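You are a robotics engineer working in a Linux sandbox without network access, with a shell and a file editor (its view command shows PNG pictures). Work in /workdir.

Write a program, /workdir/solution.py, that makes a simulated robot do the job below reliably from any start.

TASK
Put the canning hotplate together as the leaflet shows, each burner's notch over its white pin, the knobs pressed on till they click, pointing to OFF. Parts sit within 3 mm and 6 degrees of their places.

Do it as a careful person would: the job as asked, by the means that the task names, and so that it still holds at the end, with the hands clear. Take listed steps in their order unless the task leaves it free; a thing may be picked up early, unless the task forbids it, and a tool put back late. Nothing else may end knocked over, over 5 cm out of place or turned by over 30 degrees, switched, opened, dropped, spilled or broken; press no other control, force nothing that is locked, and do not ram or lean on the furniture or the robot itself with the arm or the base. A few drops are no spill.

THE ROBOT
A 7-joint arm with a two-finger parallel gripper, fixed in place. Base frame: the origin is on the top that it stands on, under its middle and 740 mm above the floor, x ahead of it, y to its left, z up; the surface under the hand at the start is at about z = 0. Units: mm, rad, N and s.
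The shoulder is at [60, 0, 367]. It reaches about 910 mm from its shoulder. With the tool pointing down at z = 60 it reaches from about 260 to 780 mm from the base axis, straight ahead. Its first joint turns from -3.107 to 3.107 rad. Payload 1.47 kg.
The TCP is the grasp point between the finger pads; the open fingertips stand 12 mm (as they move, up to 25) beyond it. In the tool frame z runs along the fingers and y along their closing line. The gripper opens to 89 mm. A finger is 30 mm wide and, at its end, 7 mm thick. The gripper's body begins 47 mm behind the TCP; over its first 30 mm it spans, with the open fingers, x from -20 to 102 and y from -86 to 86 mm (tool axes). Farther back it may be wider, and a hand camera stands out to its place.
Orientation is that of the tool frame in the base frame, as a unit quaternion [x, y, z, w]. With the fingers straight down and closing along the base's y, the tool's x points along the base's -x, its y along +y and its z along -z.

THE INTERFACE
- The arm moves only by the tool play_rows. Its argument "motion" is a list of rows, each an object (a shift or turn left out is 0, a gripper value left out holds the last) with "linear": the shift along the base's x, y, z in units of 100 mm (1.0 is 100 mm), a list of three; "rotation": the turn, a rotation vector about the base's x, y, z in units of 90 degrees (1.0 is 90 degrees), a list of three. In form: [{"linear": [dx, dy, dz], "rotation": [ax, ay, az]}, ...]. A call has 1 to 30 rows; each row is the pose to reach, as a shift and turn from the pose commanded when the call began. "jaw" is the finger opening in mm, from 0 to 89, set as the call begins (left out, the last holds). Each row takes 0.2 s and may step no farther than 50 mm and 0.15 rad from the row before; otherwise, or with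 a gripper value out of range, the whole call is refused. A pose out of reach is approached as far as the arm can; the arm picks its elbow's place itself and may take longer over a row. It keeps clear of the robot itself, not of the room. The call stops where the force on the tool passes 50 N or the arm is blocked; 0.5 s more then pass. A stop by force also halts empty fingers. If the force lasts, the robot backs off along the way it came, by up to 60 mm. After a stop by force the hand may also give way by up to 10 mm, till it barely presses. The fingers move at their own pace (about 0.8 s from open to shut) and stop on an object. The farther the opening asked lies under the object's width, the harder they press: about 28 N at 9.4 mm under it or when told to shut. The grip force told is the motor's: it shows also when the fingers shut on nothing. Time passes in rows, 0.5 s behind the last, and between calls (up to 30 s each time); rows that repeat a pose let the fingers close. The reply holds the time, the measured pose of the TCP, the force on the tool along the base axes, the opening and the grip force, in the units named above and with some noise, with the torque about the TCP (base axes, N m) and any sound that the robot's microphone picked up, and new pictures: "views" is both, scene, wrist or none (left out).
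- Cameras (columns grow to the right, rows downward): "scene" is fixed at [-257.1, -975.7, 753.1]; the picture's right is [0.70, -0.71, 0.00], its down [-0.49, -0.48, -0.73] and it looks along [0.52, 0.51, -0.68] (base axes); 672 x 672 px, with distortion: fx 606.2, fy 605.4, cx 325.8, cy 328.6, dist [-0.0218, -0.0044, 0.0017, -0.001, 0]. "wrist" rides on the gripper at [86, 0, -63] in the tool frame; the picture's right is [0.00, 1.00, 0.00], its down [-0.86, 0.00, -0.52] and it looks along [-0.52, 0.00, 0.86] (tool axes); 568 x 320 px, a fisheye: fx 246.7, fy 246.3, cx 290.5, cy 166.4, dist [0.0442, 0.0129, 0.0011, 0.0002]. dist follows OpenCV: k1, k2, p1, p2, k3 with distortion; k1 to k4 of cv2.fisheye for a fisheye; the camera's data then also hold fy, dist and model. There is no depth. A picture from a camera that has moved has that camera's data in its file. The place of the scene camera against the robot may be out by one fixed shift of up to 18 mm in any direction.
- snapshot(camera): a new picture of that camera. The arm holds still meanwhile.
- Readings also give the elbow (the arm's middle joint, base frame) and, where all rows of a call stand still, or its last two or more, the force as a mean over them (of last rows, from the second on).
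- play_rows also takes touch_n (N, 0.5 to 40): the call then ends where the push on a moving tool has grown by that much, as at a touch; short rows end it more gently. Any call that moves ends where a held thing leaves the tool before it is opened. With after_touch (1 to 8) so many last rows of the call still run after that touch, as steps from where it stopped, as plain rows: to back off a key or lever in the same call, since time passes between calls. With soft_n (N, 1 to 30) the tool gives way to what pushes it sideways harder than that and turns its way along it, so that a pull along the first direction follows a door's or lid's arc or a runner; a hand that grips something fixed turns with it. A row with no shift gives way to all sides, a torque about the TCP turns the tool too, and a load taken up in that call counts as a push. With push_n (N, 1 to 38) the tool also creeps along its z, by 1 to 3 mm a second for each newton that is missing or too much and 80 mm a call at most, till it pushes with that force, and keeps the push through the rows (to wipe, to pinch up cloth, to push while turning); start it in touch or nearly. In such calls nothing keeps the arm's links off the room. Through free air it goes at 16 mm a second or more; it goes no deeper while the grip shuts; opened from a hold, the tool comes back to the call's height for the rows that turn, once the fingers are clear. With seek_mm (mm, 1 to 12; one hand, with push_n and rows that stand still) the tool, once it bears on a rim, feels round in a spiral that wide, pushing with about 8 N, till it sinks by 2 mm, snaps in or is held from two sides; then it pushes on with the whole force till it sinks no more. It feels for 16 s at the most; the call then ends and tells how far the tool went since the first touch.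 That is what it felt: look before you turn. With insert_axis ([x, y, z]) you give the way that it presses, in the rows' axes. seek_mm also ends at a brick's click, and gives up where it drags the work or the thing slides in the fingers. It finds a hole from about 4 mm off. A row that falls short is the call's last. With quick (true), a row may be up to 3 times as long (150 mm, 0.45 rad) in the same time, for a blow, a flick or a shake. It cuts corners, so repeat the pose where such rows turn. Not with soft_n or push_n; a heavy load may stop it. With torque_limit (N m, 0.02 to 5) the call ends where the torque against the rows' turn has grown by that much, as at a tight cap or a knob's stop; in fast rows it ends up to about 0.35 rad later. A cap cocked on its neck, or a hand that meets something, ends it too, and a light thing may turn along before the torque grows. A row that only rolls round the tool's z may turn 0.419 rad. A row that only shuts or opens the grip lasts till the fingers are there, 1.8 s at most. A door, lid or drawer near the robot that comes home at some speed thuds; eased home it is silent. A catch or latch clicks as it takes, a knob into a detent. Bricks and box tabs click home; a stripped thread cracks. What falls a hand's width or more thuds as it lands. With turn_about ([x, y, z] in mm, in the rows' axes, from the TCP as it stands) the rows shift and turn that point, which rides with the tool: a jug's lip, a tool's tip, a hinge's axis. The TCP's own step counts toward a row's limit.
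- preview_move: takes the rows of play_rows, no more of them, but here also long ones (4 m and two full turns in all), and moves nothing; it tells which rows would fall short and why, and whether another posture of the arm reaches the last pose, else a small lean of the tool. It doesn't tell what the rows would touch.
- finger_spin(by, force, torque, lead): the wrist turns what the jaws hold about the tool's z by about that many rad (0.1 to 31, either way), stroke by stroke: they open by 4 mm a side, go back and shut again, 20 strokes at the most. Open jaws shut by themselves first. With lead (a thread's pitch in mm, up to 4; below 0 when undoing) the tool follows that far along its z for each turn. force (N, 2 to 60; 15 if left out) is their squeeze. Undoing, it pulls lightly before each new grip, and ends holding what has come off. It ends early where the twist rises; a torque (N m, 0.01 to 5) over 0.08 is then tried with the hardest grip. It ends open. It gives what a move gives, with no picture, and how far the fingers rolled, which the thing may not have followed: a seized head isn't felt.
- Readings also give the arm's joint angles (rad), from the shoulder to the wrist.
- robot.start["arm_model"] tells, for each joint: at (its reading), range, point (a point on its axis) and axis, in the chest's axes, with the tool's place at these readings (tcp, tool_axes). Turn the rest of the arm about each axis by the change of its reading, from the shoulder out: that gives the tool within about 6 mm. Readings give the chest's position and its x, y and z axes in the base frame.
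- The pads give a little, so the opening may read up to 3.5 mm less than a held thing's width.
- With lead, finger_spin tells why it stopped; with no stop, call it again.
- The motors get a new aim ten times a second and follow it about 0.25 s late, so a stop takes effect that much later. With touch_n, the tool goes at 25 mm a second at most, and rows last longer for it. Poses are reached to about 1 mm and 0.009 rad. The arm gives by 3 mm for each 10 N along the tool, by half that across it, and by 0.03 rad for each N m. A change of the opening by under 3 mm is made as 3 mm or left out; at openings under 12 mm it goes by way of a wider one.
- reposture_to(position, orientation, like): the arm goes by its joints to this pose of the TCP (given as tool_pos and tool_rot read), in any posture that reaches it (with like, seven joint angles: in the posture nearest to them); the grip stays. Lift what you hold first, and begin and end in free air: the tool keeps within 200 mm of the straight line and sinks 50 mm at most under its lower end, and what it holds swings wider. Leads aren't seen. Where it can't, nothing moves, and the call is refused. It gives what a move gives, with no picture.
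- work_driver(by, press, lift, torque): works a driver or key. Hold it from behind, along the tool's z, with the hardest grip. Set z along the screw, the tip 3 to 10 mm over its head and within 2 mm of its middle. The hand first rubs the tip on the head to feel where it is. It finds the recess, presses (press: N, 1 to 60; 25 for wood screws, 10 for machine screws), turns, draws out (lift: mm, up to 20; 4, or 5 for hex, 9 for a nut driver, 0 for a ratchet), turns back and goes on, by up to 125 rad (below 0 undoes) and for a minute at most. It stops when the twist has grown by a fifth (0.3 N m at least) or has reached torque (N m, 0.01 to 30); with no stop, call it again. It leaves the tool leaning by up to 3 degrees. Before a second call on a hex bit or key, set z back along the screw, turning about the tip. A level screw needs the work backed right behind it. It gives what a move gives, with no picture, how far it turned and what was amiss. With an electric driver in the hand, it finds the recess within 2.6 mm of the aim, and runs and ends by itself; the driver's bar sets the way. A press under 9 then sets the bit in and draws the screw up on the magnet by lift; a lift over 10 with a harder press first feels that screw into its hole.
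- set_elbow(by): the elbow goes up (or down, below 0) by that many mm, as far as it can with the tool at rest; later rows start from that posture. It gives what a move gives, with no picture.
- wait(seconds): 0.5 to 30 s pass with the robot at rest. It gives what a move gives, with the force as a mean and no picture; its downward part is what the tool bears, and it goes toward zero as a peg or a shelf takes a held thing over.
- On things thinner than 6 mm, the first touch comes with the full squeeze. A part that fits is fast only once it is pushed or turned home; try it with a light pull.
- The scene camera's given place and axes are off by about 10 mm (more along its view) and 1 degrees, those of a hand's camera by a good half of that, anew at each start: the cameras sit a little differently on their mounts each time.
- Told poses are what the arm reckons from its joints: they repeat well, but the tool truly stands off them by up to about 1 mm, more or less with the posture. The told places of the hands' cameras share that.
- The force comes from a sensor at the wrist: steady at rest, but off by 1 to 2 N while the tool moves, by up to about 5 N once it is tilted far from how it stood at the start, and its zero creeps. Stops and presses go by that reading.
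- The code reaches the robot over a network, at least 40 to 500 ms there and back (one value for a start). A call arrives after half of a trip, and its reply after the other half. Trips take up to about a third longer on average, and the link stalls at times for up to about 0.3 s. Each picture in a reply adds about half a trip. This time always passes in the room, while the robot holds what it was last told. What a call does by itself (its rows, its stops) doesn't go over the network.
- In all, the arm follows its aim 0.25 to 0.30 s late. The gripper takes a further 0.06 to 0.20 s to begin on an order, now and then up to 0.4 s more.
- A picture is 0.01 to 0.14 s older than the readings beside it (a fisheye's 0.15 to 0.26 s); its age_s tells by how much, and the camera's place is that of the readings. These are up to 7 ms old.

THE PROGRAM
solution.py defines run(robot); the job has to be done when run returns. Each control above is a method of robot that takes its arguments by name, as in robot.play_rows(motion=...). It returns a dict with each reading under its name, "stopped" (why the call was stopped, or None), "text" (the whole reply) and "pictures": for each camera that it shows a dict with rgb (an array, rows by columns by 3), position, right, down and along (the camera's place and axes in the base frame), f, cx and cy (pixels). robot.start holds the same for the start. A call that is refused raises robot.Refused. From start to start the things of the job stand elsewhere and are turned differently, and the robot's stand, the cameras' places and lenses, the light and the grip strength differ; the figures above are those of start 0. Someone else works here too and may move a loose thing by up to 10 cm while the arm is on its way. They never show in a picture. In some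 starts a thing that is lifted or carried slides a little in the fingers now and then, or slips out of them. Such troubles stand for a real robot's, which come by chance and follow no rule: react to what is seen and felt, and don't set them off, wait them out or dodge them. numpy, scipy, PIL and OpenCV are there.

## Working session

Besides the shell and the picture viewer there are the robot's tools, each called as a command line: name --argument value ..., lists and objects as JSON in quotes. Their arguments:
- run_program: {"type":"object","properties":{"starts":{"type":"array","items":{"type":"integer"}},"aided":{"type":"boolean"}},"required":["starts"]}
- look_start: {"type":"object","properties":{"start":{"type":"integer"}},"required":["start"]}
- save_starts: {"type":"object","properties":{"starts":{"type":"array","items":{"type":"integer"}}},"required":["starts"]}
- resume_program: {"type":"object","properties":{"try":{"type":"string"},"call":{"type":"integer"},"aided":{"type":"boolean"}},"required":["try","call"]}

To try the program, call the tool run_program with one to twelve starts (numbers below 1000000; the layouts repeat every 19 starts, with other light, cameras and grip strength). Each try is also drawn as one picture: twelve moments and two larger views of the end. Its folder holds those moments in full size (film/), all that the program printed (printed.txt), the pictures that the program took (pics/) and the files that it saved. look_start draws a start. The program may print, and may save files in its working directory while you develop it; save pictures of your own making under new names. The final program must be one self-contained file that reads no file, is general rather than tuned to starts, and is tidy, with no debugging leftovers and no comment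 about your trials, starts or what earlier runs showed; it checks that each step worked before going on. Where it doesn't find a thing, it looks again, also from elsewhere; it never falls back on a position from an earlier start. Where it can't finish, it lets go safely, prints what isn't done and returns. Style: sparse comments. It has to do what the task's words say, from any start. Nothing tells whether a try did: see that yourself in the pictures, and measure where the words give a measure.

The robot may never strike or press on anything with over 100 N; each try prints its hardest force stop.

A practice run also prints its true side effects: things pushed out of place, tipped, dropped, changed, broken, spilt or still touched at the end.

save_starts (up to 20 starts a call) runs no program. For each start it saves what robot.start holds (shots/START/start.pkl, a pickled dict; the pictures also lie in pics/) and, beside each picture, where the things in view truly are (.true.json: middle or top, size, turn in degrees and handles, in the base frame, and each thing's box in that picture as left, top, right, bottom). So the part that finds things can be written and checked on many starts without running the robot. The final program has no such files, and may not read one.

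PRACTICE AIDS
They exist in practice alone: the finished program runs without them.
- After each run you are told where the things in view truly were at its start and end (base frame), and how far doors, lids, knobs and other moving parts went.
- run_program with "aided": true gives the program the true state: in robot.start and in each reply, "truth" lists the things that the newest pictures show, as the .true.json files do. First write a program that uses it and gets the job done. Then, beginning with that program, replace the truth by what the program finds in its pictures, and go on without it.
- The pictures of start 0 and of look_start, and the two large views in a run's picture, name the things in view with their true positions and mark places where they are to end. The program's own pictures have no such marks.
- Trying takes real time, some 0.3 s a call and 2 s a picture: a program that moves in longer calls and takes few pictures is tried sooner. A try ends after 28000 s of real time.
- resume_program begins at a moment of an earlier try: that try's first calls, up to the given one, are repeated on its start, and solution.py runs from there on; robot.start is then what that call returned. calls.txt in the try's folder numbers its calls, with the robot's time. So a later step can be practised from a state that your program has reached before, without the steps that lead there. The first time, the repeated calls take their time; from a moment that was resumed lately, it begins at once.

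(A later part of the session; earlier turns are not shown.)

```bash
cd /workdir; cat src/40_arm.py
```

```text
# ---------------------------------------------------------------- the arm

FOLDED = 3.1  # with the elbow bent farther, the arm begins to swing it round


class Trouble(Exception):
    """A step did not work."""


class Chain:
    """The arm's kinematics, for many poses at once."""

    def __init__(self, start):
        model = start["arm_model"]
        chest = pose(start["chest position"], rotvec(np.array(start["chest axes"]).T))
        self.at, self.limits = np.array(model["at"]), np.array(model["range"])
        self.points, self.axes = apply(chest, model["point"]), unit(model["axis"] @ chest[:3, :3].T)
        self.tool = chest @ pose(model["tcp"], rotvec(np.array(model["tool_axes"]).T))
        self.base = self.points[0] * (1, 1, 0)

    def azimuth(self, points):
        return np.arctan2(points[..., 1] - self.base[1], points[..., 0] - self.base[0])

    def forward(self, joints):
        T, points, axes = np.tile(np.eye(4), (len(joints), 1, 1)), [], []
        for point, axis, change in zip(self.points, self.axes, (joints - self.at).T):
            points.append(T[:, :3, :3] @ point + T[:, :3, 3])
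            axes.append(T[:, :3, :3] @ axis)
            link = np.tile(np.eye(4), (len(joints), 1, 1))
            link[:, :3, :3] = rot(change[:, None] * axis)
            link[:, :3, 3] = point - link[:, :3, :3] @ point
            T = T @ link
        return T @ self.tool, np.stack(points, 1), np.stack(axes, 1)

    def solve(self, tools):
        """Joint angles with the elbow up, and by how many mm they miss."""
        tools = np.asarray(tools)
        azimuth = self.azimuth(tools[:, :3, 3] - 247 * tools[:, :3, 2])
        like = np.tile([0, .2, 0, 2.2, 0, .8, 0], (len(tools), 1))
        like[:, 0], like[:, 6] = azimuth, wrap(azimuth - np.arctan2(tools[:, 1, 0], tools[:, 0, 0]))
        joints = like.copy()
        for step in range(24):
            now, points, axes = self.forward(joints)
            error = np.c_[(tools - now)[:, :3, 3] / 300, rotvec(tools @ inv(now))][..., None]
            Jt = np.concatenate([np.cross(axes, now[:, None, :3, 3] - points) / 300, axes], 2)
            J = Jt.transpose(0, 2, 1)
            back = Jt @ inv(J @ Jt + 3e-4 * np.eye(6))
            pull = (like - joints)[..., None] * np.array([0, 0, .3, 0, .15, 0, 0])[:, None] * (step < 18)
            change = (back @ (error - J @ pull) + pull)[..., 0]
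            change /= np.maximum(1, np.abs(change).max(1, keepdims=True) / .4)
            joints = np.clip(joints + change, *self.limits.T)
        return joints, 300 * norm(error[..., 0])

    def strain(self, tools):
        """0 for an easy pose, about 1 near the end of a joint's travel, infinite out of reach."""
        joints, miss = self.solve(tools)
        spare = np.c_[(2.92 - np.abs(joints[:, 6])) / .6, (joints[:, 3] - .6) / .5, (FOLDED - joints[:, 3]) / .15,
                      (1.3 - np.abs(joints[:, 2])) / 1., (1.9 - np.abs(joints[:, 4])) / 1.4]
        return np.where((miss < 1) & (spare.min(1) > 0), np.maximum(1 - spare, 0) ** 2 @ (1, 1, 3, 1, 1), np.inf)

    def polar(self, T):
        """Azimuth, radius and height of the TCP, the hand's lean, and its roll from the arm's direction."""
        axis = np.cross(-UP, T[:3, 2])
        lean = unit(axis) * np.arctan2(norm(axis), -T[2, 2])
        x, azimuth = rot(-lean) @ T[:3, 0], self.azimuth(T[:3, 3])
        return np.r_[azimuth, norm((T[:3, 3] - self.base)[:2]), T[2, 3], lean, wrap(np.arctan2(x[1], x[0]) - azimuth)]

    def sweep(self, A, B, step=42., bow=0.):
        """Rows from A to B round the base, bowed outward; the hand rolls the way that its last joint allows."""
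        first, last = self.polar(A), self.polar(B)
        if angle(A, B) < .3:
            last[6] = first[6] + wrap(last[6] - first[6])

        def rows(count):
            stations = np.linspace(first, last, count + 1)
            stations[:, 1] += bow * np.sin(np.linspace(0, np.pi, count + 1))
            return [pose(self.base + around(*c[:3]), c[3:6]) @ hand(c[0] + c[6]) for c in stations]

        longest = max(max(distance(*pair) / step, angle(*pair) / .135) for pair in pairwise(rows(10)))
        return rows(int(10 * longest) + 1)[1:]


class Arm:
    def __init__(self, robot):
        self.robot, self.reply, self.chain = robot, robot.start, Chain(robot.start)

    @property
    def tool(self):
        return tool_pose(self.reply)

    @property
    def width(self):
        return self.reply["width"]

    def play(self, poses, **options):
        """Plays the poses as rows of one call. Returns why it stopped early, if it did."""
        here = self.tool
        rows = [{"linear": ((T - here)[:3, 3] / 100).tolist(),
                 "rotation": (rotvec(T @ inv(here)) / (np.pi / 2)).tolist()} for T in poses]
        self.reply = self.robot.play_rows(motion=rows, **options)
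        return self.reply["stopped"]

    def follow(self, poses, **options):
        """Plays a way of any length, in stretches short enough to keep the elbow up."""
        most = 22
        for _ in range(30):
            swing = np.abs(self.chain.azimuth(np.array(poses)[:, :3, 3]) - self.chain.azimuth(self.tool[:3, 3]))
            count = min(most, np.argmax(np.r_[swing, 9] > 50 * DEG))
            count = len(poses) if len(poses) <= count + 2 else max(count, 1)
            start = self.tool
            stopped = self.play(poses[:count], **options)
            if stopped and "robot's body" in stopped and most > 2 and distance(start, self.tool) < 3:
                say('blocked')  # DEV
                most = 2
                continue
            missed = distance(self.tool, poses[count - 1]) > 6 or angle(self.tool, poses[count - 1]) > .06
            if stopped or missed:
                return stopped or "out of reach"
            self.raise_elbow()
            if count == len(poses):
                return None
            poses = self.chain.sweep(self.tool, poses[count], 48) + poses[count + 1:]
        return "the way is too long"

    def glide(self, goal, step=42., **options):
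        return self.follow(self.chain.sweep(self.tool, goal, step) + [goal], **options)

    def hold(self, rows=1, **options):
        self.reply = self.robot.play_rows(motion=[{}] * rows, **options)

    def raise_elbow(self):
        joints, miss = self.chain.solve([self.tool])
        if miss[0] < 1 and norm(self.chain.forward(joints)[1][0, 3] - self.reply["elbow"]) > 110:
            say('elbow', self.reply['joint angles'], joints[0])  # DEV
            with suppress(self.robot.Refused):
                self.reply = self.robot.set_elbow(by=200)

    def straighten(self):
        """In free air: brings the arm into its plain posture, whatever posture it has."""
        joints, miss = self.chain.solve([self.tool])
        if miss[0] < 1 and np.abs(joints[0] - self.reply["joint angles"]).max() > .45:
            with suppress(self.robot.Refused):
                self.reply = self.robot.reposture_to(position=list(map(float, self.reply["tool_pos"])),
                                                     orientation=list(map(float, self.reply["tool_rot"])),
                                                     like=joints[0].tolist())

    def route(self, goal, points, obstacles, margin=16.):
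        """Rows up, across and down to the goal: the shortest way that keeps the points clear."""
        here, sweep = self.tool, self.chain.sweep
        a, b = here[:3, 3], goal[:3, 3]
        ends, bends = clearance([here, goal], points, obstacles), self.chain.solve([here, goal])[0][:, 3]
        outward = unit((np.array([a, b]) - self.chain.base) * (1, 1, 0)) * (bends[:, None] > 2.85)
        ways = [(0, [(here, goal, 0)])]
        for rise, bow, out in product((0, 25, 50, 80, 120, 170, 230), (0, -60, 60, -130, 130), (0, 35, 80)):
            z = max(a[2], b[2]) + rise
            first, last = [pose(away * out) @ raised(T, z - T[2, 3]) for T, away in zip((here, goal), outward)]
            legs = [leg for leg in ((here, first, 0), (first, last, bow), (last, goal, 0))
                    if distance(*leg[:2]) > .5 or angle(*leg[:2]) > .005]
            if legs and (outward.any() or not out):
                ways.append((1 + 2 * rise + .7 * abs(bow) + out, legs))
        best, least = None, margin / 2
        for _, legs in sorted(ways, key=lambda way: way[0]):
            probes = np.array([T for A, B, bow in legs for T in sweep(A, B, 15, bow)])
            needed = np.minimum((ends - 2 + .15 * norm(probes[:, None, :3, 3] - [a, b])).min(1), margin)
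            lack = (needed - clearance(probes, points, obstacles, margin)).max()
            if lack < least:
                joints, miss = self.chain.solve(probes)
                lack = max(lack, 150 * (joints[:, 3].max() - max(FOLDED - .06, bends.max() + .01)))
                if lack < least and miss.max() < 1.5:
                    best, least = legs, lack
                    if lack <= 0:
                        break
        if best is None:
            raise Trouble("there is no free way for the arm")
        return [T for A, B, bow in best for T in sweep(A, B, 42, bow)] + [goal]
```

```bash
cd /workdir; cat src/60_job.py
```

```text
# ---------------------------------------------------------------- looking round

LEVELS = (0, 8)  # on the table or on a board


class Item:
    """One of the parts: its pose where known, the views that tell it, and its place once it has it."""

    def __init__(self, shape):
        self.shape, self.T, self.views, self.last_seen, self.place = shape, None, [], None, None

    @property
    def middle(self):
        return apply(self.T, UP * self.shape.height / 2)


class Bench:
    """What is known of the table, and the looking that tells it."""

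    def __init__(self, arm, shapes):
        self.arm, self.mount = arm, np.eye(4)
        first = View(arm.reply, self.mount)
        self.camera = inv(first.tool) @ first.told
        self.hotplate, self.plate, self.items = Hotplate(), None, [Item(shape) for shape in shapes]

    def known(self, but=None):
        return [item for item in self.items if item is not but and item.T is not None]

    def obstacles(self, but=None):
        if self.plate is None:
            return STAND + [box(np.eye(4), (-2000, 2000), (-2000, 2000), (-400, 262))]
        things = [thing for item in self.known(but) for thing in item.shape.bulk(item.T)]
        return STAND + self.hotplate.bulk(self.plate) + things

    def screens(self, but=None):
        """The other things, as far as they may hide something."""
        others = [(item.shape.solids, item.T, .97) for item in self.known(but) if not isinstance(item.shape, Ring)]
        return others + [(self.hotplate.bosses, self.plate, .97)]

    def travel(self, goal, width):
        rows = self.arm.route(goal, hand_points(round(self.arm.width), round(width)), self.obstacles())
        stopped = self.arm.follow(rows, jaw=float(width))
        if stopped:
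            raise Trouble(f"the arm did not get there ({stopped})")

    def view(self):
        self.arm.hold(views="wrist")
        return View(self.arm.reply, self.mount)

    def look(self, target, span, roll=None, lean=15 * DEG):
        """A picture of the target from about that far off, with the hand near that roll and lean."""
        chain = self.arm.chain
        roll = chain.polar(self.arm.tool)[6] if roll is None else roll
        stands = np.array(list(product(np.arange(-135, 136, 15) * DEG, np.array([-26, -12, 0, 12, 24, 34]) * DEG,
                                       (1, 1.3, 1.7, 2.2))))
        tools = np.array([pose(target) @ hand(chain.azimuth(target) + r, l)
                          @ pose(-apply(self.camera, np.array([0, -.1, 1]) * span * s)) for r, l, s in stands])
        cost = .5 * np.abs(stands[:, 0] - roll) + 5 * (stands[:, 1] - lean) ** 2 + 2.5 * np.log(stands[:, 2])
        cost += chain.strain(tools) + np.maximum(25 - clearance(tools, hand_points(89), self.obstacles()), 0) / 2
        if cost.min() > 7:
            raise Trouble("there is no place to look from")
        self.travel(tools[np.argmin(cost)], 89)
        return self.view()

    def find_plate(self):
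        chain, self.plate, self.mount = self.arm.chain, None, np.eye(4)
        self.arm.glide(raised(self.arm.tool, max(0, 335 - self.arm.tool[2, 3])))
        self.arm.straighten()
        here = chain.azimuth(self.arm.tool[:3, 3])
        azimuths = sorted(np.arange(-135, 136, 45) * DEG, key=lambda a: abs(a - here * .7))
        stands = ((260, 0, 24), (200, 105, 24), (260, 90, -26), (260, 0, -26), (200, -75, 24), (260, -120, -26))
        for radius, azimuth in product((440, 600), azimuths):
            with suppress(Trouble):
                view = self.look(chain.base + around(azimuth, radius, 60), 400, 0, 24 * DEG)
                self.plate = find_hotplate(view, self.hotplate)
                if self.plate is None:
                    continue
                views = [self.look(self.plate[:3, 3], span, roll * DEG, lean * DEG) for span, roll, lean in stands]
                self.plate, mount, match = calibrate(self.hotplate, self.plate, views)
                say('plate', self.plate[:3, 3], (rotvec(self.plate) / DEG).round(2).tolist(), mount[:3, 3], match)  # DEV
                if match > .7:
                    self.mount = mount
                    return
            self.plate = None
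        raise Trouble("the hotplate was not found")

    def plate_in(self, view, others=()):
        """The hotplate's pose as this picture has it."""
        plate, match = fit(self.hotplate, self.plate, [view], (1, 1, .7, .1, .1, .2), (4, 3, 2),
                           self.screens() + list(others))
        say('   plate', f'{match:.2f}', offset(self.plate, plate)[:3])  # DEV
        if match < .4 or distance(plate, self.plate) > 3.5:
            raise PlateMoved("the hotplate is not where it was")
        return plate

    def may_lie(self, T):
        """On the table it cannot be in the hotplate or on the leaflet; higher up it is on the hotplate."""
        x, y, z = apply(inv(self.plate), T[:3, 3])
        if z > -30:
            return -160 < x < 100 and abs(y) < 195
        return not (-140 < x < 80 and abs(y) < 175) and not (x > 150 and abs(y) < 200)

    def refit(self, item, view, T):
        """The view shows the part near T. Its earlier views count too, unless it has moved since."""
        shape, others, views = item.shape, self.screens(item), item.views[-2:] + [view]
        item.views = [view]
        if item.T is not None and distance(item.T, T) < 25:
            joint = shape.settle(T, views, (5, 5, 5, 6, 6, 6), others=others)[0]
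            if shape.agreement(joint, view, others) > shape.agreement(T, view, others) - .12:
                T, item.views = joint, views
        item.T, item.last_seen = T, T[:3, 3]

    def note(self, view, middle, half, wanted, levels=LEVELS):
        """Looks for the wanted parts in a picture, and returns those that it shows."""
        shown = []
        for shape in dict.fromkeys(item.shape for item in wanted):
            kin = [item for item in wanted if item.shape is shape]
            guesses = [T for level in levels for T in shape.guesses(view, level, middle, half) if self.may_lie(T)]
            guesses += [item.T for item in kin if item.T is not None]
            others = [screen for screen in self.screens() if screen[0] is not shape.solids]
            for T, match in sorted((shape.first_fit(T, view, others) for T in guesses), key=lambda fit: -fit[1]):
                if not kin or match < .7 or shape.colour_share(T, view) < .5:
                    continue
                item = min(kin, key=lambda item: 160 if item.T is None else distance(item.T, T))
                if all(distance(other.T, T) > 25 for other in self.known(item) if other.shape is shape):
                    self.refit(item, view, T)
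                    kin.remove(item)
                    shown.append(item)
                    say('   sight', shape.name, item.T[:3, 3], f'tilt {tilt(item.T) / DEG:.0f} m {match:.2f} n {len(item.views)}', truth_of(self, item, item.T))  # DEV
        return shown

    def search(self, enough):
        """Looks over the table for the parts that are missing, from one place after another, till it has enough."""
        missing = [item for item in self.items if item.T is None]
        spots = [item.last_seen for item in missing if item.last_seen is not None]
        levels = LEVELS + (Hotplate.HEIGHT, Hotplate.HEIGHT + 12) * bool(spots)
        spots += list(apply(self.plate, [(x, y, -45) for x, y in (
            (-30, -340), (-30, 340), (-40, 0), (-230, -250), (-230, 250), (60, -480), (60, 480), (-300, 0))]))
        for (roll, span), spot in product(((-45, 380), (70, 280)), spots):
            if enough():
                return
            with suppress(Trouble):
                view = self.look(spot, span, roll * DEG, 24 * DEG)
                self.note(view, spot, 300, [item for item in missing if item.T is None], levels)

    def examine(self, item):
        """Takes a close look at the part, wherever it has got to."""
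        for attempt in range(4):
            self.search(lambda: item.T is not None)
            if item.T is None:
                break
            aim = item.middle
            view = self.look(aim, (125 + 1.3 * item.shape.radius) * (1 + attempt / 4), (None, 70 * DEG, -70 * DEG, 0)[attempt])
            if not self.note(view, aim, 150, [item], LEVELS if item.T[2, 3] < 35 else (item.T[2, 3],)):
                item.T = None
            elif norm(item.middle - aim) < 30:
                return
        raise Trouble(f"the {item.shape.name} was not found")


# ---------------------------------------------------------------- the job

STANDOFF = 40  # the hand comes and goes along its fingers, from this far off
HOVER = 22


class Fitter(Bench):
    """Takes parts up and puts them in their places."""
    load = held = taken_at = None  # the part in the hand, the tool in that part's frame, and where it was taken

    def awkwardness(self, item, tools):
        """For each pose of the tool at the part: how near it is to the arm's limits and to the things round it."""
        width, backs = round(item.shape.width), tools @ pose(-UP * STANDOFF)
        cost = np.maximum(self.arm.chain.strain(tools), self.arm.chain.strain(backs))
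        fine, points, obstacles = np.isfinite(cost), hand_points(width, width + 14), self.obstacles(item)
        room = np.minimum(*[clearance(frames[fine], points, obstacles, 10.) for frames in (tools, backs)])
        return cost, fine, room

    def plan(self, item, seat):
        """The easiest grip that serves both where the part lies and at its seat, and how it is then seated."""
        shape, chain = item.shape, self.arm.chain
        turns = np.array([spun(2 * np.pi * k / shape.symmetry) for k in range(shape.symmetry)])

        def costs(T, grips):
            tools = (T @ turns @ np.array(grips)[:, None]).reshape(-1, 4, 4)
            cost, fine, room = self.awkwardness(item, tools)
            cost[fine] += np.where(room > 2, ((10 - room) / 6) ** 2, np.inf)
            return cost.reshape(len(grips), -1), np.array([chain.polar(T)[6] for T in tools]).reshape(len(grips), -1)

        taking, roll_from = costs(item.T, [grip.entry for grip in shape.grips])
        putting, roll_to = costs(seat, [grip.held for grip in shape.grips])
        total = taking[:, :, None] + putting[:, None] + .15 * np.abs(roll_from[:, :, None] - roll_to[:, None])
        total += np.array([grip.cost for grip in shape.grips])[:, None, None]
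        g, k, n = np.unravel_index(np.argmin(total), total.shape)
        say('plan', shape.name, f'cost {total[g, k, n]:.1f} = {shape.grips[g].cost:.1f} + {taking[g, k]:.1f} + {putting[g, n]:.1f}', 'rolls', round(roll_from[g, k] / DEG), round(roll_to[g, n] / DEG), 'lean', round(180 - tilt(shape.grips[g].entry) / DEG))  # DEV
        if np.isinf(total[g, k, n]):
            raise Trouble(f"there is no way to grip the {shape.name}")
        return turns[k], shape.grips[g], seat @ turns[n]

    def holds(self, shape):
        return abs(self.arm.width - shape.width + .5) < 3 and self.arm.reply["grasp_force"] > 8

    def take(self, item, seat):
        """Grips the part, and returns its seat, turned to suit the grip."""
        arm, shape = self.arm, item.shape
        turn, grip, seat = self.plan(item, seat)
        self.travel(item.T @ turn @ grip.entry @ pose(-UP * STANDOFF), shape.width + 14)
        view, before = self.view(), item.T
        T, match = shape.settle(item.T, [view], (3, 3, 2, 2, 2, 3), others=self.screens(item))
        if match > .5:
            self.refit(item, view, T)
        say('take', shape.name, item.T[:3, 3], f'tilt {tilt(item.T) / DEG:.1f} m {match:.2f} n {len(item.views)} moved', offset(before, item.T) * [1, 1, 1, 57, 57, 57], truth_of(self, item, item.T))  # DEV
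        if match <= .5 or angle(before, item.T) > 20 * DEG:
            raise Trouble(f"the {shape.name} has moved")
        goal = item.T @ turn @ grip.entry
        near = goal @ pose(-UP * (STANDOFF - 8))
        touched = arm.play(arm.chain.sweep(arm.tool, near, 5) + arm.chain.sweep(near, goal, 5) + [goal], touch_n=6)
        if not touched:
            arm.hold(jaw=0)
        say('shut', arm.width, arm.reply['grasp_force'], touched, offset(goal, arm.tool) * [1, 1, 1, 57, 57, 57], arm.reply['ft_force'])  # DEV
        if touched or not self.holds(shape):
            self.let_go(shape)
            raise Trouble(f"the {shape.name} was not gripped")
        self.load, self.held, self.taken_at, item.T = item, grip.held, goal, None
        return seat

    def let_go(self, shape):
        self.load = None
        self.arm.hold(jaw=float(min(89, max(self.arm.width, shape.width) + 12)))
        self.arm.glide(self.arm.tool @ pose(-UP * STANDOFF), 12)

    def check_hold(self, stopped=None):
        item = self.load
        item.last_seen = (self.arm.tool @ inv(self.held))[:3, 3] * (1, 1, 0) + UP * 30
        if not self.holds(item.shape):
            raise Trouble(f"the {item.shape.name} slipped out of the fingers")
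        if stopped:
            raise Trouble(f"the {item.shape.name} could not be carried ({stopped})")

    def carry(self, tool):
        """Takes the load to that pose of the tool, with room under it in case it sags."""
        arm, shape = self.arm, self.load.shape
        points = apply(inv(self.held), np.vstack([shape.points, shape.points - UP * shape.sag]))
        points = np.vstack([hand_points(round(shape.width)), points])
        self.check_hold(arm.follow(arm.route(tool, points, self.obstacles())))

    def in_hand(self, view):
        """The load's pose. It is taken to have slid only where that fits the picture clearly better."""
        shape, T = self.load.shape, view.tool @ inv(self.held)
        pads = view.tool @ pose(UP * (fingertip(shape.width) - 6))
        still, match = shape.settle(T, [view], (1, .5, 1, 1, 1, 1), anchor=pads, reaches=(3, 2, 2))
        if match > .85:
            return still, match
        slides = [pads @ pose(UP * slip, (0, swing * DEG, 0)) @ inv(pads) @ T
                  for slip, swing in product((0, 6), (0, -9, 9, -18, 18, -28, 28, -40, 40))]
        slid, best = max((shape.settle(T, [view], (4, 1, 4, 3, 5, 3), anchor=pads, reaches=(12, 8, 5, 3, 2, 2))
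                          for T in slides), key=lambda fit: fit[1] - angle(fit[0], T) / 5)
        say('   wide', f'{match:.2f} {best:.2f}', offset(T, slid) * [1, 1, 1, 57, 57, 57])  # DEV
        return (slid, best) if best > max(match + .1, .74) else (still, match)

    def line_up(self, seat):
        """Brings the load right over its seat, seeing both in one picture. Returns the seat as seen."""
        arm, item, shape, local = self.arm, self.load, self.load.shape, inv(self.plate) @ seat
        for _ in range(5):
            view = self.view()
            self.check_hold()
            T, match = self.in_hand(view)
            say('hand', f'm {match:.2f}', offset(inv(self.held), inv(view.tool) @ T) * [1, 1, 1, 57, 57, 57], arm.reply['ft_force'], truth_of(self, item, T))  # DEV
            self.held, seat = inv(T) @ view.tool, self.plate_in(view, [(shape.solids, T, 9.)]) @ local
            _, fine, room = self.awkwardness(item, np.array([seat @ self.held]))
            if match < .33 or not fine[0] or room[0] < .5:
                raise Trouble(f"the {shape.name} has slid too far in the fingers")
            hover = raised(seat, shape.drop + HOVER)
            error = offset(hover, T)
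            if norm(error[:2]) < 3 and -5 < error[2] < 14 and norm(error[3:]) < 4 * DEG:
                return seat
            self.check_hold(arm.glide(hover @ self.held, 10))
        raise Trouble(f"the {shape.name} could not be lined up")

    def lower(self, seat):
        """Lets the load down onto its seat, and tells whether it went home."""
        arm, shape, sweep = self.arm, self.load.shape, self.arm.chain.sweep
        above, below = raised(seat, shape.drop + 4) @ self.held, raised(seat, -4) @ self.held

        def gap():
            return (arm.tool @ inv(self.held) - seat)[2, 3]

        rows = sweep(arm.tool, above, 6) + [above]
        stopped = arm.play(rows + sweep(above, below, max(1.2, (shape.drop + 8) / (29 - len(rows)))), touch_n=3)
        say('down', f'gap {gap():.1f}', offset(seat, arm.tool @ inv(self.held)) * [1, 1, 1, 57, 57, 57], (stopped or '')[:60], arm.reply['ft_force'], arm.reply['wrist_torque'])  # DEV
        self.check_hold()
        if gap() > shape.drop + 3:
            return False
        if isinstance(shape, Knob):
            clicked = "snap" in arm.reply["text"]
            arm.hold(10, push_n=36, seek_mm=3, insert_axis=[0, 0, -1])
            say('press', f'gap {gap():.1f}', extra(arm.reply))  # DEV
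            return clicked or "snap" in arm.reply["text"]
        if gap() > 2.5:
            arm.hold(5, push_n=8, seek_mm=3, insert_axis=[0, 0, -1])
            say('seek', f'gap {gap():.1f}', extra(arm.reply))  # DEV
        return gap() < 2.5

    def put_back(self):
        """Sets the load down where it was taken or, failing that, right under the hand."""
        arm, item, shape = self.arm, self.load, self.load.shape
        with suppress(Trouble):
            self.check_hold(arm.glide(raised(arm.tool, 15), 8))
            self.carry(raised(self.taken_at, 12 + shape.sag))
        for _ in range(4):
            if not self.holds(shape) or arm.play(arm.chain.sweep(arm.tool, raised(arm.tool, -70), 3), touch_n=8):
                break
        item.last_seen = (arm.tool @ inv(self.held))[:3, 3]

    def sits(self, item, seat, view):
        """Whether the part is on its seat, by this view and, if need be, by others."""
        shape, views = item.shape, [view]
        for roll in (70 * DEG, -70 * DEG, None):
            seat_seen = self.plate_in(views[-1]) @ inv(self.plate) @ seat
            T, match = shape.settle(seat_seen, views[-2:], (2, 2, 1.5, 2, 2, 3), others=self.screens(item))
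            error = offset(seat_seen, T)
            say('sits', shape.name, f'm {match:.2f}', error * [1, 1, 1, 57, 57, 57], truth_of(self, item, T))  # DEV
            if match > .55 and norm(error[:3]) < 2.7 and norm(error[3:]) < 5.5 * DEG:
                return True
            if roll is not None:
                views.append(self.look(seat[:3, 3], 140 + 1.3 * shape.radius, roll, 0))
        return False

    def install(self, shape, place):
        """Puts a loose part of that shape at the place, given in the hotplate's frame."""
        loose = [item for item in self.items if item.shape is shape and item.place is None]
        item = min(loose, key=lambda item: (item.last_seen is None, norm(apply(self.plate, place[:3, 3]) - (
            0 if item.last_seen is None else item.last_seen))))
        self.examine(item)
        seat = self.take(item, self.plate @ place)
        self.check_hold(self.arm.glide(raised(self.arm.tool, 8 + shape.sag), 6))
        self.carry(raised(seat, shape.drop + HOVER + shape.sag) @ self.held)
        for _ in range(3):
            seat = self.line_up(seat)
            if self.lower(seat):
                break
            self.check_hold(self.arm.glide(raised(seat, shape.drop + HOVER) @ self.held, 6))
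        else:
            raise Trouble(f"the {shape.name} would not go home")
        item.T, item.views, item.last_seen = seat, [], seat[:3, 3]
        self.let_go(shape)
        if not self.sits(item, seat, self.view()):
            raise Trouble(f"the {shape.name} does not sit right")
        item.place = place

    def recover(self):
        """Frees the hand after a step has failed."""
        if self.load is not None:
            shape = self.load.shape
            if self.holds(shape):
                self.put_back()
            self.let_go(shape)


class PlateMoved(Trouble):
    pass


def leaflet_steps():
    left, right = Hotplate.seats
    ring, support, knob = Ring(), Support(), Knob()
    return [(ring, pose(left)), (ring, pose(right)),
            (Head("large", 28), upright(*left[:2], 2, np.pi)), (Head("small", 22), upright(*right[:2], 2, np.pi)),
            (Cap("large", 29), pose(left + 18 * UP)), (Cap("small", 23), pose(right + 18 * UP)),
            (support, pose(left)), (support, pose(right)),
            (knob, pose(Hotplate.stems[0] + 2 * UP)), (knob, pose(Hotplate.stems[1] + 2 * UP))]


def run(robot):
    steps = leaflet_steps()
    fitter = Fitter(Arm(robot), [shape for shape, _ in steps])
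    fitter.find_plate()
    fitter.search(lambda: len(fitter.known()) == len(steps))
    for shape, place in steps:
        for attempt in range(4):
            try:
                fitter.install(shape, place)
                break
            except Trouble as trouble:
                say('TROUBLE', trouble)  # DEV
                fitter.recover()
                if attempt == 3:
                    raise
    fitter.look(fitter.plate[:3, 3], 300, 0, 24 * DEG)
```

```bash
cd /workdir; cat src/30_parts.py src/50_find.py
```

```text
# ---------------------------------------------------------------- the things

STEP = 1.5  # mm to a cell of a picture laid out flat
Grip = namedtuple("Grip", "entry held cost")  # the tool in the part's frame, before and after the fingers shut


class Shape:
    """A thing with its origin under its middle: convex solids, a tone that sets it off, and marks on it."""
    tone, solids = None, ()

    def marks(self, eye):
        return []

    def edges(self, eye):
        groups = []
        for solid in self.solids if self.tone else ():
            points, outward = solid.outline(eye)
            free = np.ones(len(points), bool)
            for other, step in product(self.solids, (.2, 1.5)):
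                if other is not solid:
                    free &= np.isinf(other.entry(eye, points + outward * step))
            groups.append((points[free], outward[free], np.ones(free.sum(), bool)))
        for points, tangents in self.marks(eye):
            groups.append((points, unit(np.cross(tangents, eye - points)), np.zeros(len(points), bool)))
        return [np.concatenate(column) for column in zip(*groups)]


class Hotplate(Shape):
    """Origin on its top, midway between the burners; x points to its back. It is known by its grommets."""
    tone = staticmethod(darkness)
    HEIGHT, PITCH = 58, 64.5
    seats = np.array([[0, 86., 0], [0, -86., 0]])
    stems = seats + (-111, 0, 0)

    def __init__(self):
        corners = [(x, y, 0) for x, y in product((-self.PITCH, self.PITCH), repeat=2)]
        self.grommets = np.vstack([seat + corners for seat in self.seats])
        self.solids = [lathe([(9.4, 0), (8.4, 5)], at, 24) for at in self.grommets]
        self.bosses = [lathe([(28.5, 0), (28.5, 12)], at, 16) for at in self.seats]

    def bulk(self, T):
        """Its body and what stands on it, the table under it and the leaflet behind it."""
        things = [box(T, (-145, 85), (-180, 180), (-self.HEIGHT, 0)),
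                  box(T, (-2000, 2000), (-2000, 2000), (-400, -self.HEIGHT)),
                  box(T @ pose((122, 0, -self.HEIGHT), (0, 20 * DEG, 0)), (0, 60), (-242, 242), (0, 285))]
        for places, radius, height in ((self.seats, 28.5, 12), (self.stems, 3, 14), (self.grommets, 9, 5)):
            things += [post(T @ pose(at), radius, (0, height)) for at in places]
        return things


class Part(Shape):
    """width: between the pads. drop: how far over its place it is clear of it. symmetry: equal ways round.
    sag: how much lower it may come to hang in the fingers."""
    name, radius, height, width, drop, symmetry, sag = "", 0, 0, 0, 0, 1, 8
    tilt_slack, yaw_slack, least_score = 2, .01, .6

    def bulk(self, T):
        return [post(T, self.radius, (0, self.height))]

    def in_the_way(self):
        """What of it the fingers must not touch."""
        return []

    def grip(self, at, yaw, lean, depth, cost=0., slant=0.):
        """The pads shut on the point, with their tips that far beyond it."""
        held = hand(yaw, lean * DEG) @ pose(UP * (depth - fingertip(self.width)))
        return Grip(pose(at, (0, slant * DEG, 0)) @ held, pose(at) @ held, cost + (lean / 25) ** 2)

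    @cached_property
    def grips(self):
        grips = self.possible_grips()
        floor = box(np.eye(4), (-200, 200), (-200, 200), (-20, 0))
        room = clearance([g.held for g in grips], hand_points(self.width), self.in_the_way() + [floor])
        return [g for g, spare in zip(grips, room) if spare > 1.4]

    @cached_property
    def points(self):
        return np.vstack([solid.points[::3] for solid in self.solids])

    def guesses(self, view, level, middle, half):
        """Poses at which it may stand on that level, the likeliest first."""
        points, colours, seen = view.flat(level + self.sighted_at, middle, half + 1.5 * self.radius, STEP)
        score, yaw = self.likeness(colours, seen)
        yaw = np.broadcast_to(yaw, seen.shape)
        return [upright(*points[at][:2], level, yaw[at]) for at in peaks(score * seen, self.least_score, 12, 3)]

    def likeness(self, colours, seen):
        tone, r = self.tone(colours), self.radius
        contrast = mean_over(tone, 0, r - 2, STEP) - mean_over(tone, r + 4, r + 10, STEP)
        hue = mean_over(self.coloured(colours), .5 * r, r - 2, STEP)
        return np.clip(contrast / .4, 0, 1) * hue * (.3 + roundness(colours, r, STEP)), 0.

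    def colour_share(self, T, view):
        points = apply(T, self.face)
        return np.mean(self.coloured(view.colours(view.project(points[None]))) & view.shows(points))

    def settle(self, T, views, slack=None, **options):
        """Its pose near T, and how well the views bear it out."""
        slack = (8, 8, 2, self.tilt_slack, self.tilt_slack, 8) if slack is None else slack
        return fit(self, T, views, (*slack[:5], min(slack[5], self.yaw_slack)), **options)

    def agreement(self, T, view, others=()):
        return fit(self, T, [view], (.1,) * 6, (2,), others)[1]

    def first_fit(self, guess, view, others):
        return self.settle(guess, [view], others=others)


class Ring(Part):
    name, radius, height, width, drop, symmetry = "drip ring", 58, 16, 5, 21, 24
    tilt_slack, least_score = 1, .52

    def __init__(self):
        self.solids = [lathe([(31, 0), (58, 5.5), (58, 16)])]
        self.sighted_at, self.face = 16, circle(44, 4, 24)

    def marks(self, eye):
        hole = circle(30.9, 1, 72)
        hole = hole[norm((hole + (eye - hole) * 15 / (eye[2] - 1))[:, :2]) < 54]
        return [(points, np.cross(UP, points)) for points in (circle(56.4, 16, 60), circle(57.9, 16, 60), hole)]

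    def coloured(self, rgb):
        return np.abs(redness(rgb)) < .33

    def likeness(self, colours, seen):
        return roundness(colours, 56.5, STEP), 0.

    def bulk(self, T):
        return [post(T, 58, (0, 5)), post(T, 58, (0, 16), 55)]

    def possible_grips(self):
        return [self.grip((56, 0, 12), side * 90 * DEG, lean, 4 - abs(lean) / 4, abs(lean) / 10 + slant / 8, slant)
                for side, lean, slant in product((-1, 1), (-8, 0, 8), (0, 6, 13, 20))]


class Head(Part):
    """Its notch lies along x, midway between two of the flame slots, which are 15 degrees apart."""
    tone = staticmethod(yellowness)
    height, drop = 22, 10

    def __init__(self, size, radius):
        self.name, self.radius, self.width = size + " burner head", radius, 2 * radius
        self.solids = [lathe([(radius, 10), (radius, 22)]), lathe([(9.8, 0), (9.8, 10)], sides=24)]
        self.sighted_at, self.face = 17, circle(.75 * radius, 22, 25)

    def coloured(self, rgb):
        return (yellowness(rgb) > .3) & (redness(rgb) < .6)

    def bulk(self, T):
        """Slimmer than it is: the fingers that bring its cap end right beside it."""
        return [post(T, self.radius - 4, (0, self.height - 2))]

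    def possible_grips(self):
        return [self.grip((0, 0, 16), yaw * DEG, lean, depth, (2.5 - depth) / 4 + .4 * abs(np.sin(yaw * DEG)))
                for yaw, lean, depth in product(range(0, 360, 15), (-24, -12, 0, 12, 24), (2.5, .5, -1.5))
                if abs(wrap(yaw, 180)) <= 60]

    def notch(self, T, views):
        """The turn from T to the notch, set right by the slots, and how clearly the notch shows."""
        angles = np.arange(360) * DEG
        band = apply(T, around(angles, self.radius - np.arange(1.3, 4, .5)[:, None], self.height))
        gaps, slots, weight = np.zeros(360), 0., np.full(360, .3)
        for view in views:
            seen = view.shows(band[2]) / (norm(view.eye - T[:3, 3]) / 150) ** 2
            tones = np.log(view.colours(view.project(band)).mean(0) + 30)
            change = tones - median_filter(tones, (45, 1), mode="wrap")
            gaps += seen * median_filter(norm(change), int(5 / self.radius / DEG), mode="wrap")
            slots += (seen * np.clip(change[:, 0], -.3, .3)) @ np.exp(24j * angles)
            weight += seen
        gaps = uniform_filter1d(gaps / weight, int(5 / self.radius / DEG), mode="wrap")
        best = angles[np.argmax(gaps)]
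        rival = gaps[np.abs(wrap(angles - best)) > 25 * DEG].max()
        return wrap(best + wrap(np.angle(slots) / 24 - best, 15 * DEG)), gaps.max() / (rival + .02)

    def settle(self, T, views, slack=None, **options):
        T, match = super().settle(T, views, slack, **options)
        turn, clarity = self.notch(T, views)
        if slack is not None and (clarity < 1.5 or abs(turn) < 7 * DEG):
            turn = wrap(turn, 15 * DEG) * min(1, slack[5] / 3)
        return T @ spun(turn), match


class Cap(Part):
    tone = staticmethod(darkness)
    height, drop, symmetry = 16, 6, 24

    def __init__(self, size, radius):
        self.name, self.radius, self.width = size + " burner cap", radius, 2 * radius
        self.solids = [lathe([(radius, 6), (radius, 13.6), (radius * .6, 15.3), (1, 16)]),
                       lathe([(11, 0), (11, 6)], sides=24)]
        self.sighted_at, self.face = 10, circle(.7 * radius, 15, 24)

    def marks(self, eye):
        crease = circle(self.radius, 13.6, 32)
        crease = crease[crease[:, :2] @ eye[:2] > self.radius * (self.radius + .4 * eye[2])]
        return [(crease, np.cross(UP, crease))]

    def coloured(self, rgb):
        return (np.ptp(rgb, axis=-1) < 20 + .2 * rgb.mean(-1)) & (rgb.mean(-1) < 150)

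    def possible_grips(self):
        return [self.grip((0, 0, 9.7), 0, lean, 3.2 - abs(lean) / 7) for lean in (-24, -12, 0, 12, 24)]


class Support(Part):
    tone = staticmethod(darkness)
    name, radius, height, width, drop, symmetry, sag = "pan support", 96, 48, 5.8, 5, 4, 50
    tilt_slack, yaw_slack, least_score = 5, 8, .4
    coloured = Cap.coloured

    def __init__(self):
        p = Hotplate.PITCH
        quarter = [block((p - 3.45, p + 3.45), (-p - 3.45, p + 3.45), (31, 38.9)),
                   lathe([(2.5, 0), (4, 1.3), (4, 31)], (p, p, 0), 16), block((34.2, 68), (-2.75, 2.75), (36.8, 48))]
        self.solids = [Solid(apply(spun(k * np.pi / 2), s.corners), 4) for s in quarter for k in range(4)]
        self.sighted_at = 35
        self.face = np.array([apply(spun(k * np.pi / 2), (p, y, 35)) for k in range(4) for y in range(-60, 61, 12)])

    def likeness(self, colours, seen):
        thin = cv2.morphologyEx(darkness(colours), cv2.MORPH_TOPHAT, np.ones((13, 13)))
        thin = (np.minimum(thin, .6) / .6 * seen).astype(np.float32)
        yaws, scores = np.arange(0, 90, 2) * DEG, []
        for yaw in yaws:
            grid = polar_grid(105, STEP) * np.exp(-1j * yaw)
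            beside = np.abs(np.maximum(np.abs(grid.real), np.abs(grid.imag)) - Hotplate.PITCH)
            bars, gaps = beside < 2.5, (beside > 10) & (beside < 13)
            scores.append(cv2.filter2D(thin, -1, bars / bars.sum() - gaps / gaps.sum()))
        return np.max(scores, 0), yaws[np.argmax(scores, 0)]

    def bulk(self, T):
        return [box(T, *zip(s.corners.min(0), s.corners.max(0))) for s in self.solids]

    def in_the_way(self):
        return self.bulk(np.eye(4))[:8]

    def possible_grips(self):
        return [self.grip((r, 0, 42.5), yaw, lean, depth, (r - 44) / 10 + (7 - depth) / 6)
                for r, yaw, lean, depth in product((40, 44, 48), (0, np.pi), range(-40, 41, 10), (7, 3, 0))]


class Knob(Part):
    """Its white stripe lies along x."""
    tone = staticmethod(redness)
    name, radius, height, width, drop = "knob", 17, 26, 11.8, 12
    tilt_slack, yaw_slack, least_score = 10, 20, .4

    def __init__(self):
        fin = [(sx * x, sy * y, z) for sx, sy in product((-1, 1), repeat=2)
               for x, y, z in ((15.8, 5.7, 4), (15.8, 5.7, 24.7), (14.5, 4.4, 26.2))]
        self.solids = [lathe([(17, 0), (17, 4.5), (14, 8.2)]), Solid(fin, 2)]
        self.sighted_at, self.face = 10, circle(11, 8, 24)
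        self.stripe = np.arange(4, 14.1, 1.5)[:, None] * (1, 0, 0) + UP * 26.2

    def coloured(self, rgb):
        return redness(rgb) > .55

    def marks(self, eye):
        return [(self.stripe + (0, y, 0), self.stripe * (1, 0, 0)) for y in (-1.5, 1.5)]

    def in_the_way(self):
        return [post(np.eye(4), 17, (0, 5)), post(np.eye(4), 14.5, (0, 8.2))]

    def possible_grips(self):
        return [self.grip((0, 0, 19), yaw, lean, depth, (8.5 - depth) / 8)
                for yaw, lean, depth in product((0, np.pi), range(-40, 41, 8), (8.5, 6.5, 4.5, 2.5, .5))]

    def whiteness(self, T, view):
        ends = apply(T, [self.stripe, self.stripe * (-1, 1, 1)])
        return np.diff(redness(view.colours(view.project(ends))).mean(1))[0]

    def first_fit(self, guess, view, others):
        """Tries the fin all ways round; the stripe tells which end is which."""
        fits = [self.settle(guess @ spun(k * np.pi / 4), [view], reaches=(6, 4, 2), others=others) for k in range(8)]
        return self.settle(max(fits, key=lambda f: f[1] + self.whiteness(f[0], view))[0], [view], others=others)


# ---------------------------------------------------------------- finding things in pictures

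def ground_ahead(view, height):
    along = view.camera[:3, 2]
    return view.eye + along * (height - view.eye[2]) / along[2]


def find_hotplate(view, shape):
    """Matches the pattern of the grommets; the front is the side where the top goes on past them."""
    step = 1.5
    points, colours, seen = view.flat(shape.HEIGHT + 2, ground_ahead(view, shape.HEIGHT), 420, step)
    dark = darkness(colours)
    score = mean_over(dark, 5, 9, step) - np.maximum(mean_over(dark, 12, 17, step), mean_over(dark, 0, 3, step) - .3)
    spots = np.array([points[at] for at in peaks(score * seen, .35, 6, 30)]).reshape(-1, 3) @ (1, 1j, 0)
    pattern = shape.grommets @ (1, 1j, 0)
    best, least = None, 2.6 * 6
    for (a, b), (p, q) in product(product(spots, repeat=2), ((pattern[1], pattern[6]), (pattern[0], pattern[6]),
                                                             (pattern[1], pattern[7]), (pattern[0], pattern[7]))):
        turn = (b - a) / (q - p)
        if abs(abs(turn) - 1) < .06:
            origin = a - turn * p
            gaps = np.abs((origin + turn * pattern)[:, None] - spots).min(1)
            cost = np.where(gaps < 6, gaps / 4, 6).sum()
            if cost < least:
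                best, least = upright(origin.real, origin.imag, shape.HEIGHT, np.angle(turn)), cost
    if best is None:
        return None
    apron = np.stack(np.meshgrid(np.arange(-138, -95, 6), np.arange(-168, 169, 12), [0]), -1)[:, :, 0]
    top = view.colours(view.project(apply(best, [[(0, 0, 0)]])))[0, 0]
    return min((best, best @ spun(np.pi)),
               key=lambda T: norm(view.colours(view.project(apply(T, apron))) - top).mean())


def calibrate(shape, T, views):
    """The hotplate's pose and the error of the camera's mount, from views of its grommets."""
    sigma = np.array([20, 20, 5, .3 * DEG, .3 * DEG, 5 * DEG, 5, 5, 5, DEG, DEG, DEG])
    x, seen_at = np.zeros(12), []
    for view in views:
        near = find_hotplate(view, shape)
        if near is not None:
            near = min((near, near @ spun(np.pi)), key=lambda guess: angle(guess, T))
            near, match = fit(shape, near, [view], (8, 8, 8, 2, 2, 2), (4, 3, 2))
            seen_at += [(view, near)] * int(match > .6)
    if len(seen_at) < 4:
        return T, np.eye(4), 0.
    for scale in (30, 5, 1.5, 1, 1):
        found = [find_edges(view, shape, near, 2) for view, near in seen_at]

        def residuals(x):
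            return np.concatenate([misfit(view, nudged(T, x), f, nudged(view.told, x[6:]))
                                   for (view, _), f in zip(seen_at, found)])

        x = descend(residuals, np.concatenate([f[3] for f in found]), sigma, x, scale)
    return nudged(T, x), pose(x[6:9], x[9:]), np.mean(np.abs(residuals(x)) < 1.2)
```

```bash
cd /workdir; cat dev/log.py dev/build.sh dev/s.sh dev/sh.py dev/lib.py; ls dev runs
```

```text
# ---- dev logging
import pickle as _pk, time as _tm, traceback as _tb
class Tap:
    def __init__(s, r): s._r = r; s.log = [s._lite('start', {}, r.start)]; s.start = r.start; s.Refused = r.Refused
    def _lite(s, name, kw, r):
        d = {k: v for k, v in r.items() if k != 'pictures'}
        d['pictures'] = {c: {k: (cv2.imencode('.png', v)[1] if k == 'rgb' else v) for k, v in p.items()} for c, p in (r.get('pictures') or {}).items() if c == 'wrist'}
        d['call'] = name; d['kw'] = kw; return d
    def __getattr__(s, name):
        def f(**kw):
            
            if len(s.log) > 700: raise Watchdog()
            r = getattr(s._r, name)(**kw); s.log.append(s._lite(name, kw, r)); return r
        return f
TAP = None
def say(*a):
    print(f"[{len(TAP.log) - 1} t{TAP.log[-1].get('t', 0):.0f}]", *a, file=LOG, flush=True)
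def extra(r):
    std = ('t','tool_pos','tool_rot','ft_force','wrist_torque','width','grasp_force','joint angles','elbow','chest position','chest axes',"joints allow a turn about the tool's z of",'truth')
    return [l[:200] for l in r['text'].split('\n') if l.split(':')[0] not in std]
def truth_of(b, item, T):
    c = [t for t in b.arm.reply.get('truth', []) if item.shape.name in t['name']]
    if not c: return ''
    m = apply(T, UP * item.shape.height / 2); t = min(c, key=lambda t: norm(t['centre'] - m))
    y = wrap(heading(T) / DEG - t['yaw'] - (-90 if 'head' in t['name'] else 90), 360 / item.shape.symmetry)
    return f"ERR {m - t['centre']} tilt {t['tilt']}" + (f" yaw {y:.1f}" if item.shape.symmetry < 9 else '')
class Watchdog(BaseException): pass
def _bark(*a): raise Watchdog()
_run = run
def run(robot):
    global TAP, LOG
    LOG = open('say.txt', 'w')
    np.set_printoptions(precision=1, suppress=True, linewidth=200)
    TAP = Tap(robot); t = _tm.time(); c = _tm.process_time()
    import signal
    try: signal.signal(signal.SIGVTALRM, _bark); signal.setitimer(signal.ITIMER_VIRTUAL, 600)
    except Exception as e: print('no watchdog', e)
    try: _run(TAP)
    except (Exception, Watchdog): print(_tb.format_exc())
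    finally:
        _pk.dump(TAP.log, open('log.pkl', 'wb')); print('calls', len(TAP.log), 'real', round(_tm.time() - t), 'cpu', round(_tm.process_time() - c), 'sim', TAP.log[-1].get('t'))
#!/bin/bash
cd /workdir
if [ "$1" = final ]; then cat src/*.py | grep -v '# DEV$' > solution.py; else cat src/*.py dev/log.py > solution.py; fi
python3 -m py_compile solution.py && wc -l solution.py
#!/bin/bash
# compact view of say.txt
grep -vE 'sight|   plate' /workdir/runs/$1/say.txt | sed -E "s/stopped in row ([0-9]+): the force on the tool changed by as much/touch\1/; s/; the commanded pose is now the measured one//; s/it sank and bears again, or is held from two sides/sank/; s/the tool went since the first touch/went/; s/  +/ /g; s/\[ /[/g; s/ \]/]/g" | cut -c1-${2:-230}
from lib import *
L=loadrun(sys.argv[1]); C=Chain(L[0]); a,b=int(sys.argv[2]),int(sys.argv[3])
std = ('t','tool_pos','tool_rot','ft_force','wrist_torque','width','grasp_force','joint angles','elbow','chest position','chest axes',"joints allow a turn about the tool's z of",'truth')
for i,r in list(enumerate(L))[a:b]:
    if 'tool_pos' not in r: print(i,r['call'],r.get('text')); continue
    T=tool_pose(r); j,m=C.solve([T]); p=C.polar(T)
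    print(i,r['call'][:5],len(r['kw'].get('motion',[])),T[:3,3].round(),'r',round(p[1]),'lean',round(180-tilt(T)/DEG),'roll',round(p[6]/DEG),'j',np.array(r['joint angles']).round(2),'ik',j[0][[0,2,4]].round(1),'w',r['width'],[l[:110] for l in r['text'].split('\n') if l.split(':')[0] not in std and 'pict' not in l and '.png' not in l])
import glob, pickle, sys, numpy as np, cv2
def source(upto='99'):
    return ''.join(open(f).read() for f in sorted(glob.glob('/workdir/src/*.py')) if f.split('/')[-1][:2] <= upto)
exec(compile(source(), 'all', 'exec'))
np.set_printoptions(precision=2, suppress=True, linewidth=200)
M17 = pose([1.53,3.4,-.52], np.radians([.59,-.37,-.07]))
def rd(path): return pickle.load(open('/workdir/runs/'+path+'.pkl','rb'))
def overlay(view, shape, T, size=480, half=None, reach=2, others=(), gamma=.8, label=''):
    f = find_edges(view, shape, T, reach, others)
    allp = view.project(apply(T, shape.edges(apply(inv(T), view.eye))[0]))
    allp = allp[view.framed(allp,0)] if view.framed(allp,0).any() else np.array([[284,160.]])
    c = (allp.min(0)+allp.max(0))/2; half = half or (allp.max(0)-allp.min(0)).max()/2+12
    k = size/(2*half); A = np.array([[k,0,size/2-k*c[0]],[0,k,size/2-k*c[1]]])
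    im = cv2.warpAffine(view.image, A, (size,size), flags=cv2.INTER_CUBIC)
    im = np.ascontiguousarray((255*(np.clip(im,0,255)/255)**gamma).astype(np.uint8)[:,:,::-1])
    if len(f[0]):
        px = view.project(apply(T,f[0])); r = misfit(view,T,f)
        for p,n,e,s in zip(px,f[1],r,f[3]):
            q = (A@np.r_[p,1]*16).astype(int)
            cv2.circle(im,tuple(map(int,q)),20,(0,255,0) if abs(e)<1.2 and s>.3 else (0,0,255),-1,cv2.LINE_AA,4)
    cv2.putText(im,label,(4,16),0,.5,(255,0,255),2)
    return im
def grid(ims,cols,out='/workdir/dev/a.png'):
    ims=list(ims)
    while len(ims)%cols: ims.append(np.zeros_like(ims[0]))
    cv2.imwrite(out,np.vstack([np.hstack(ims[i:i+cols]) for i in range(0,len(ims),cols)]))
def loadlog(run):
    d=sorted(glob.glob(f'/workdir/runs/{int(run):03d}_*'))[0]; L=pickle.load(open(d+'/log.pkl','rb'))
    for r in L:
        for p in r['pictures'].values(): p['rgb']=cv2.imdecode(p['rgb'],1)
    return d,L
def loadrun(name):
    d='/workdir/runs/'+name; L=pickle.load(open(d+'/log.pkl','rb'))
    for r in L:
        for p in r['pictures'].values(): p['rgb']=cv2.imdecode(p['rgb'],1)
    return L
def pics(L): return [(i,r) for i,r in enumerate(L) if 'wrist' in r['pictures']]
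def tag(im,s):
    im=np.ascontiguousarray(im[:,:,::-1].astype(np.uint8)); cv2.putText(im,s,(40,16),0,.5,(255,0,255),2); return im
import os
SH={'drip ring':Ring(),'large burner head':Head('large',28),'small burner head':Head('small',22),'large burner cap':Cap('large',29),'small burner cap':Cap('small',23),'pan support':Support(),'canning hotplate knob':Knob()}
def survey_sets():
    H=Hotplate()
    for n in sorted(os.listdir('/workdir/runs')):
        if n[:3] not in ('009','010') or n in ('010_start8','010_start22'): continue
        L=loadrun(n); P=pics(L); plate,mount=pickle.load(open(f'/workdir/runs/{n}/cal.pkl','rb'))
        yield n,plate,[View(r,mount) for i,r in P[-(2 if n[:3]=='009' else 4):]],[t for t in L[0]['truth'] if t['name'] in SH]
def calof(name):
    f=f'/workdir/runs/{name}/cal2.pkl'
    if not os.path.exists(f):
        P=pics(loadrun(name)); H=Hotplate()
        k=[i for i in range(1,8) if find_hotplate(View(P[i][1],np.eye(4)),H) is not None][0]
        pickle.dump(calibrate(H,find_hotplate(View(P[k][1],np.eye(4)),H),[View(r,np.eye(4)) for i,r in P[k+1:k+7]])[:2],open(f,'wb'))
    return pickle.load(open(f,'rb'))
def true_T(r,shape,near):
    t=min([t for t in r['truth'] if shape.name in t['name']],key=lambda t:norm(np.array(t['centre'])-near))
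    return upright(*t['centre'][:2],t['centre'][2]-shape.height/2,(t['yaw']+(-90 if 'head' in t['name'] else 90))*DEG),t
dev:
a.png
b.png
ba1.py
base.py
base2.py
base3.py
base4.py
build.sh
c.png
cal17.pkl
cam.py
crop.py
e1.py
e2.py
e3.py
e4.py
e5.py
e6.py
e7.py
fing.py
kin.py
lib.py
log.py
m0.png
m12.png
m18.png
m6.png
mm.py
mont.py
prof.py
s.sh
sh.py
t1.py
t10.py
t11.py
t12.py
t13.py
t2.py
t3.py
t4.py
t5.py
t6.py
t7.py
t8.py
t9.py
w0.png
w1.png
x1.py
x2.py
z.png
z2.png

runs:
002_start0
003_start17
004_start17
005_start17
006_start17
007_start17
008_start17
009_start0
009_start13
009_start4
010_start1
010_start12
010_start14
010_start15
010_start18
010_start22
010_start29
010_start8
011_start0
011_start17
012_start0
012_start17
013_start17
014_start17
015_start0
015_start17
015_start4
015_start8
016_start0
016_start1
016_start14
016_start15
016_start4
016_start8
```

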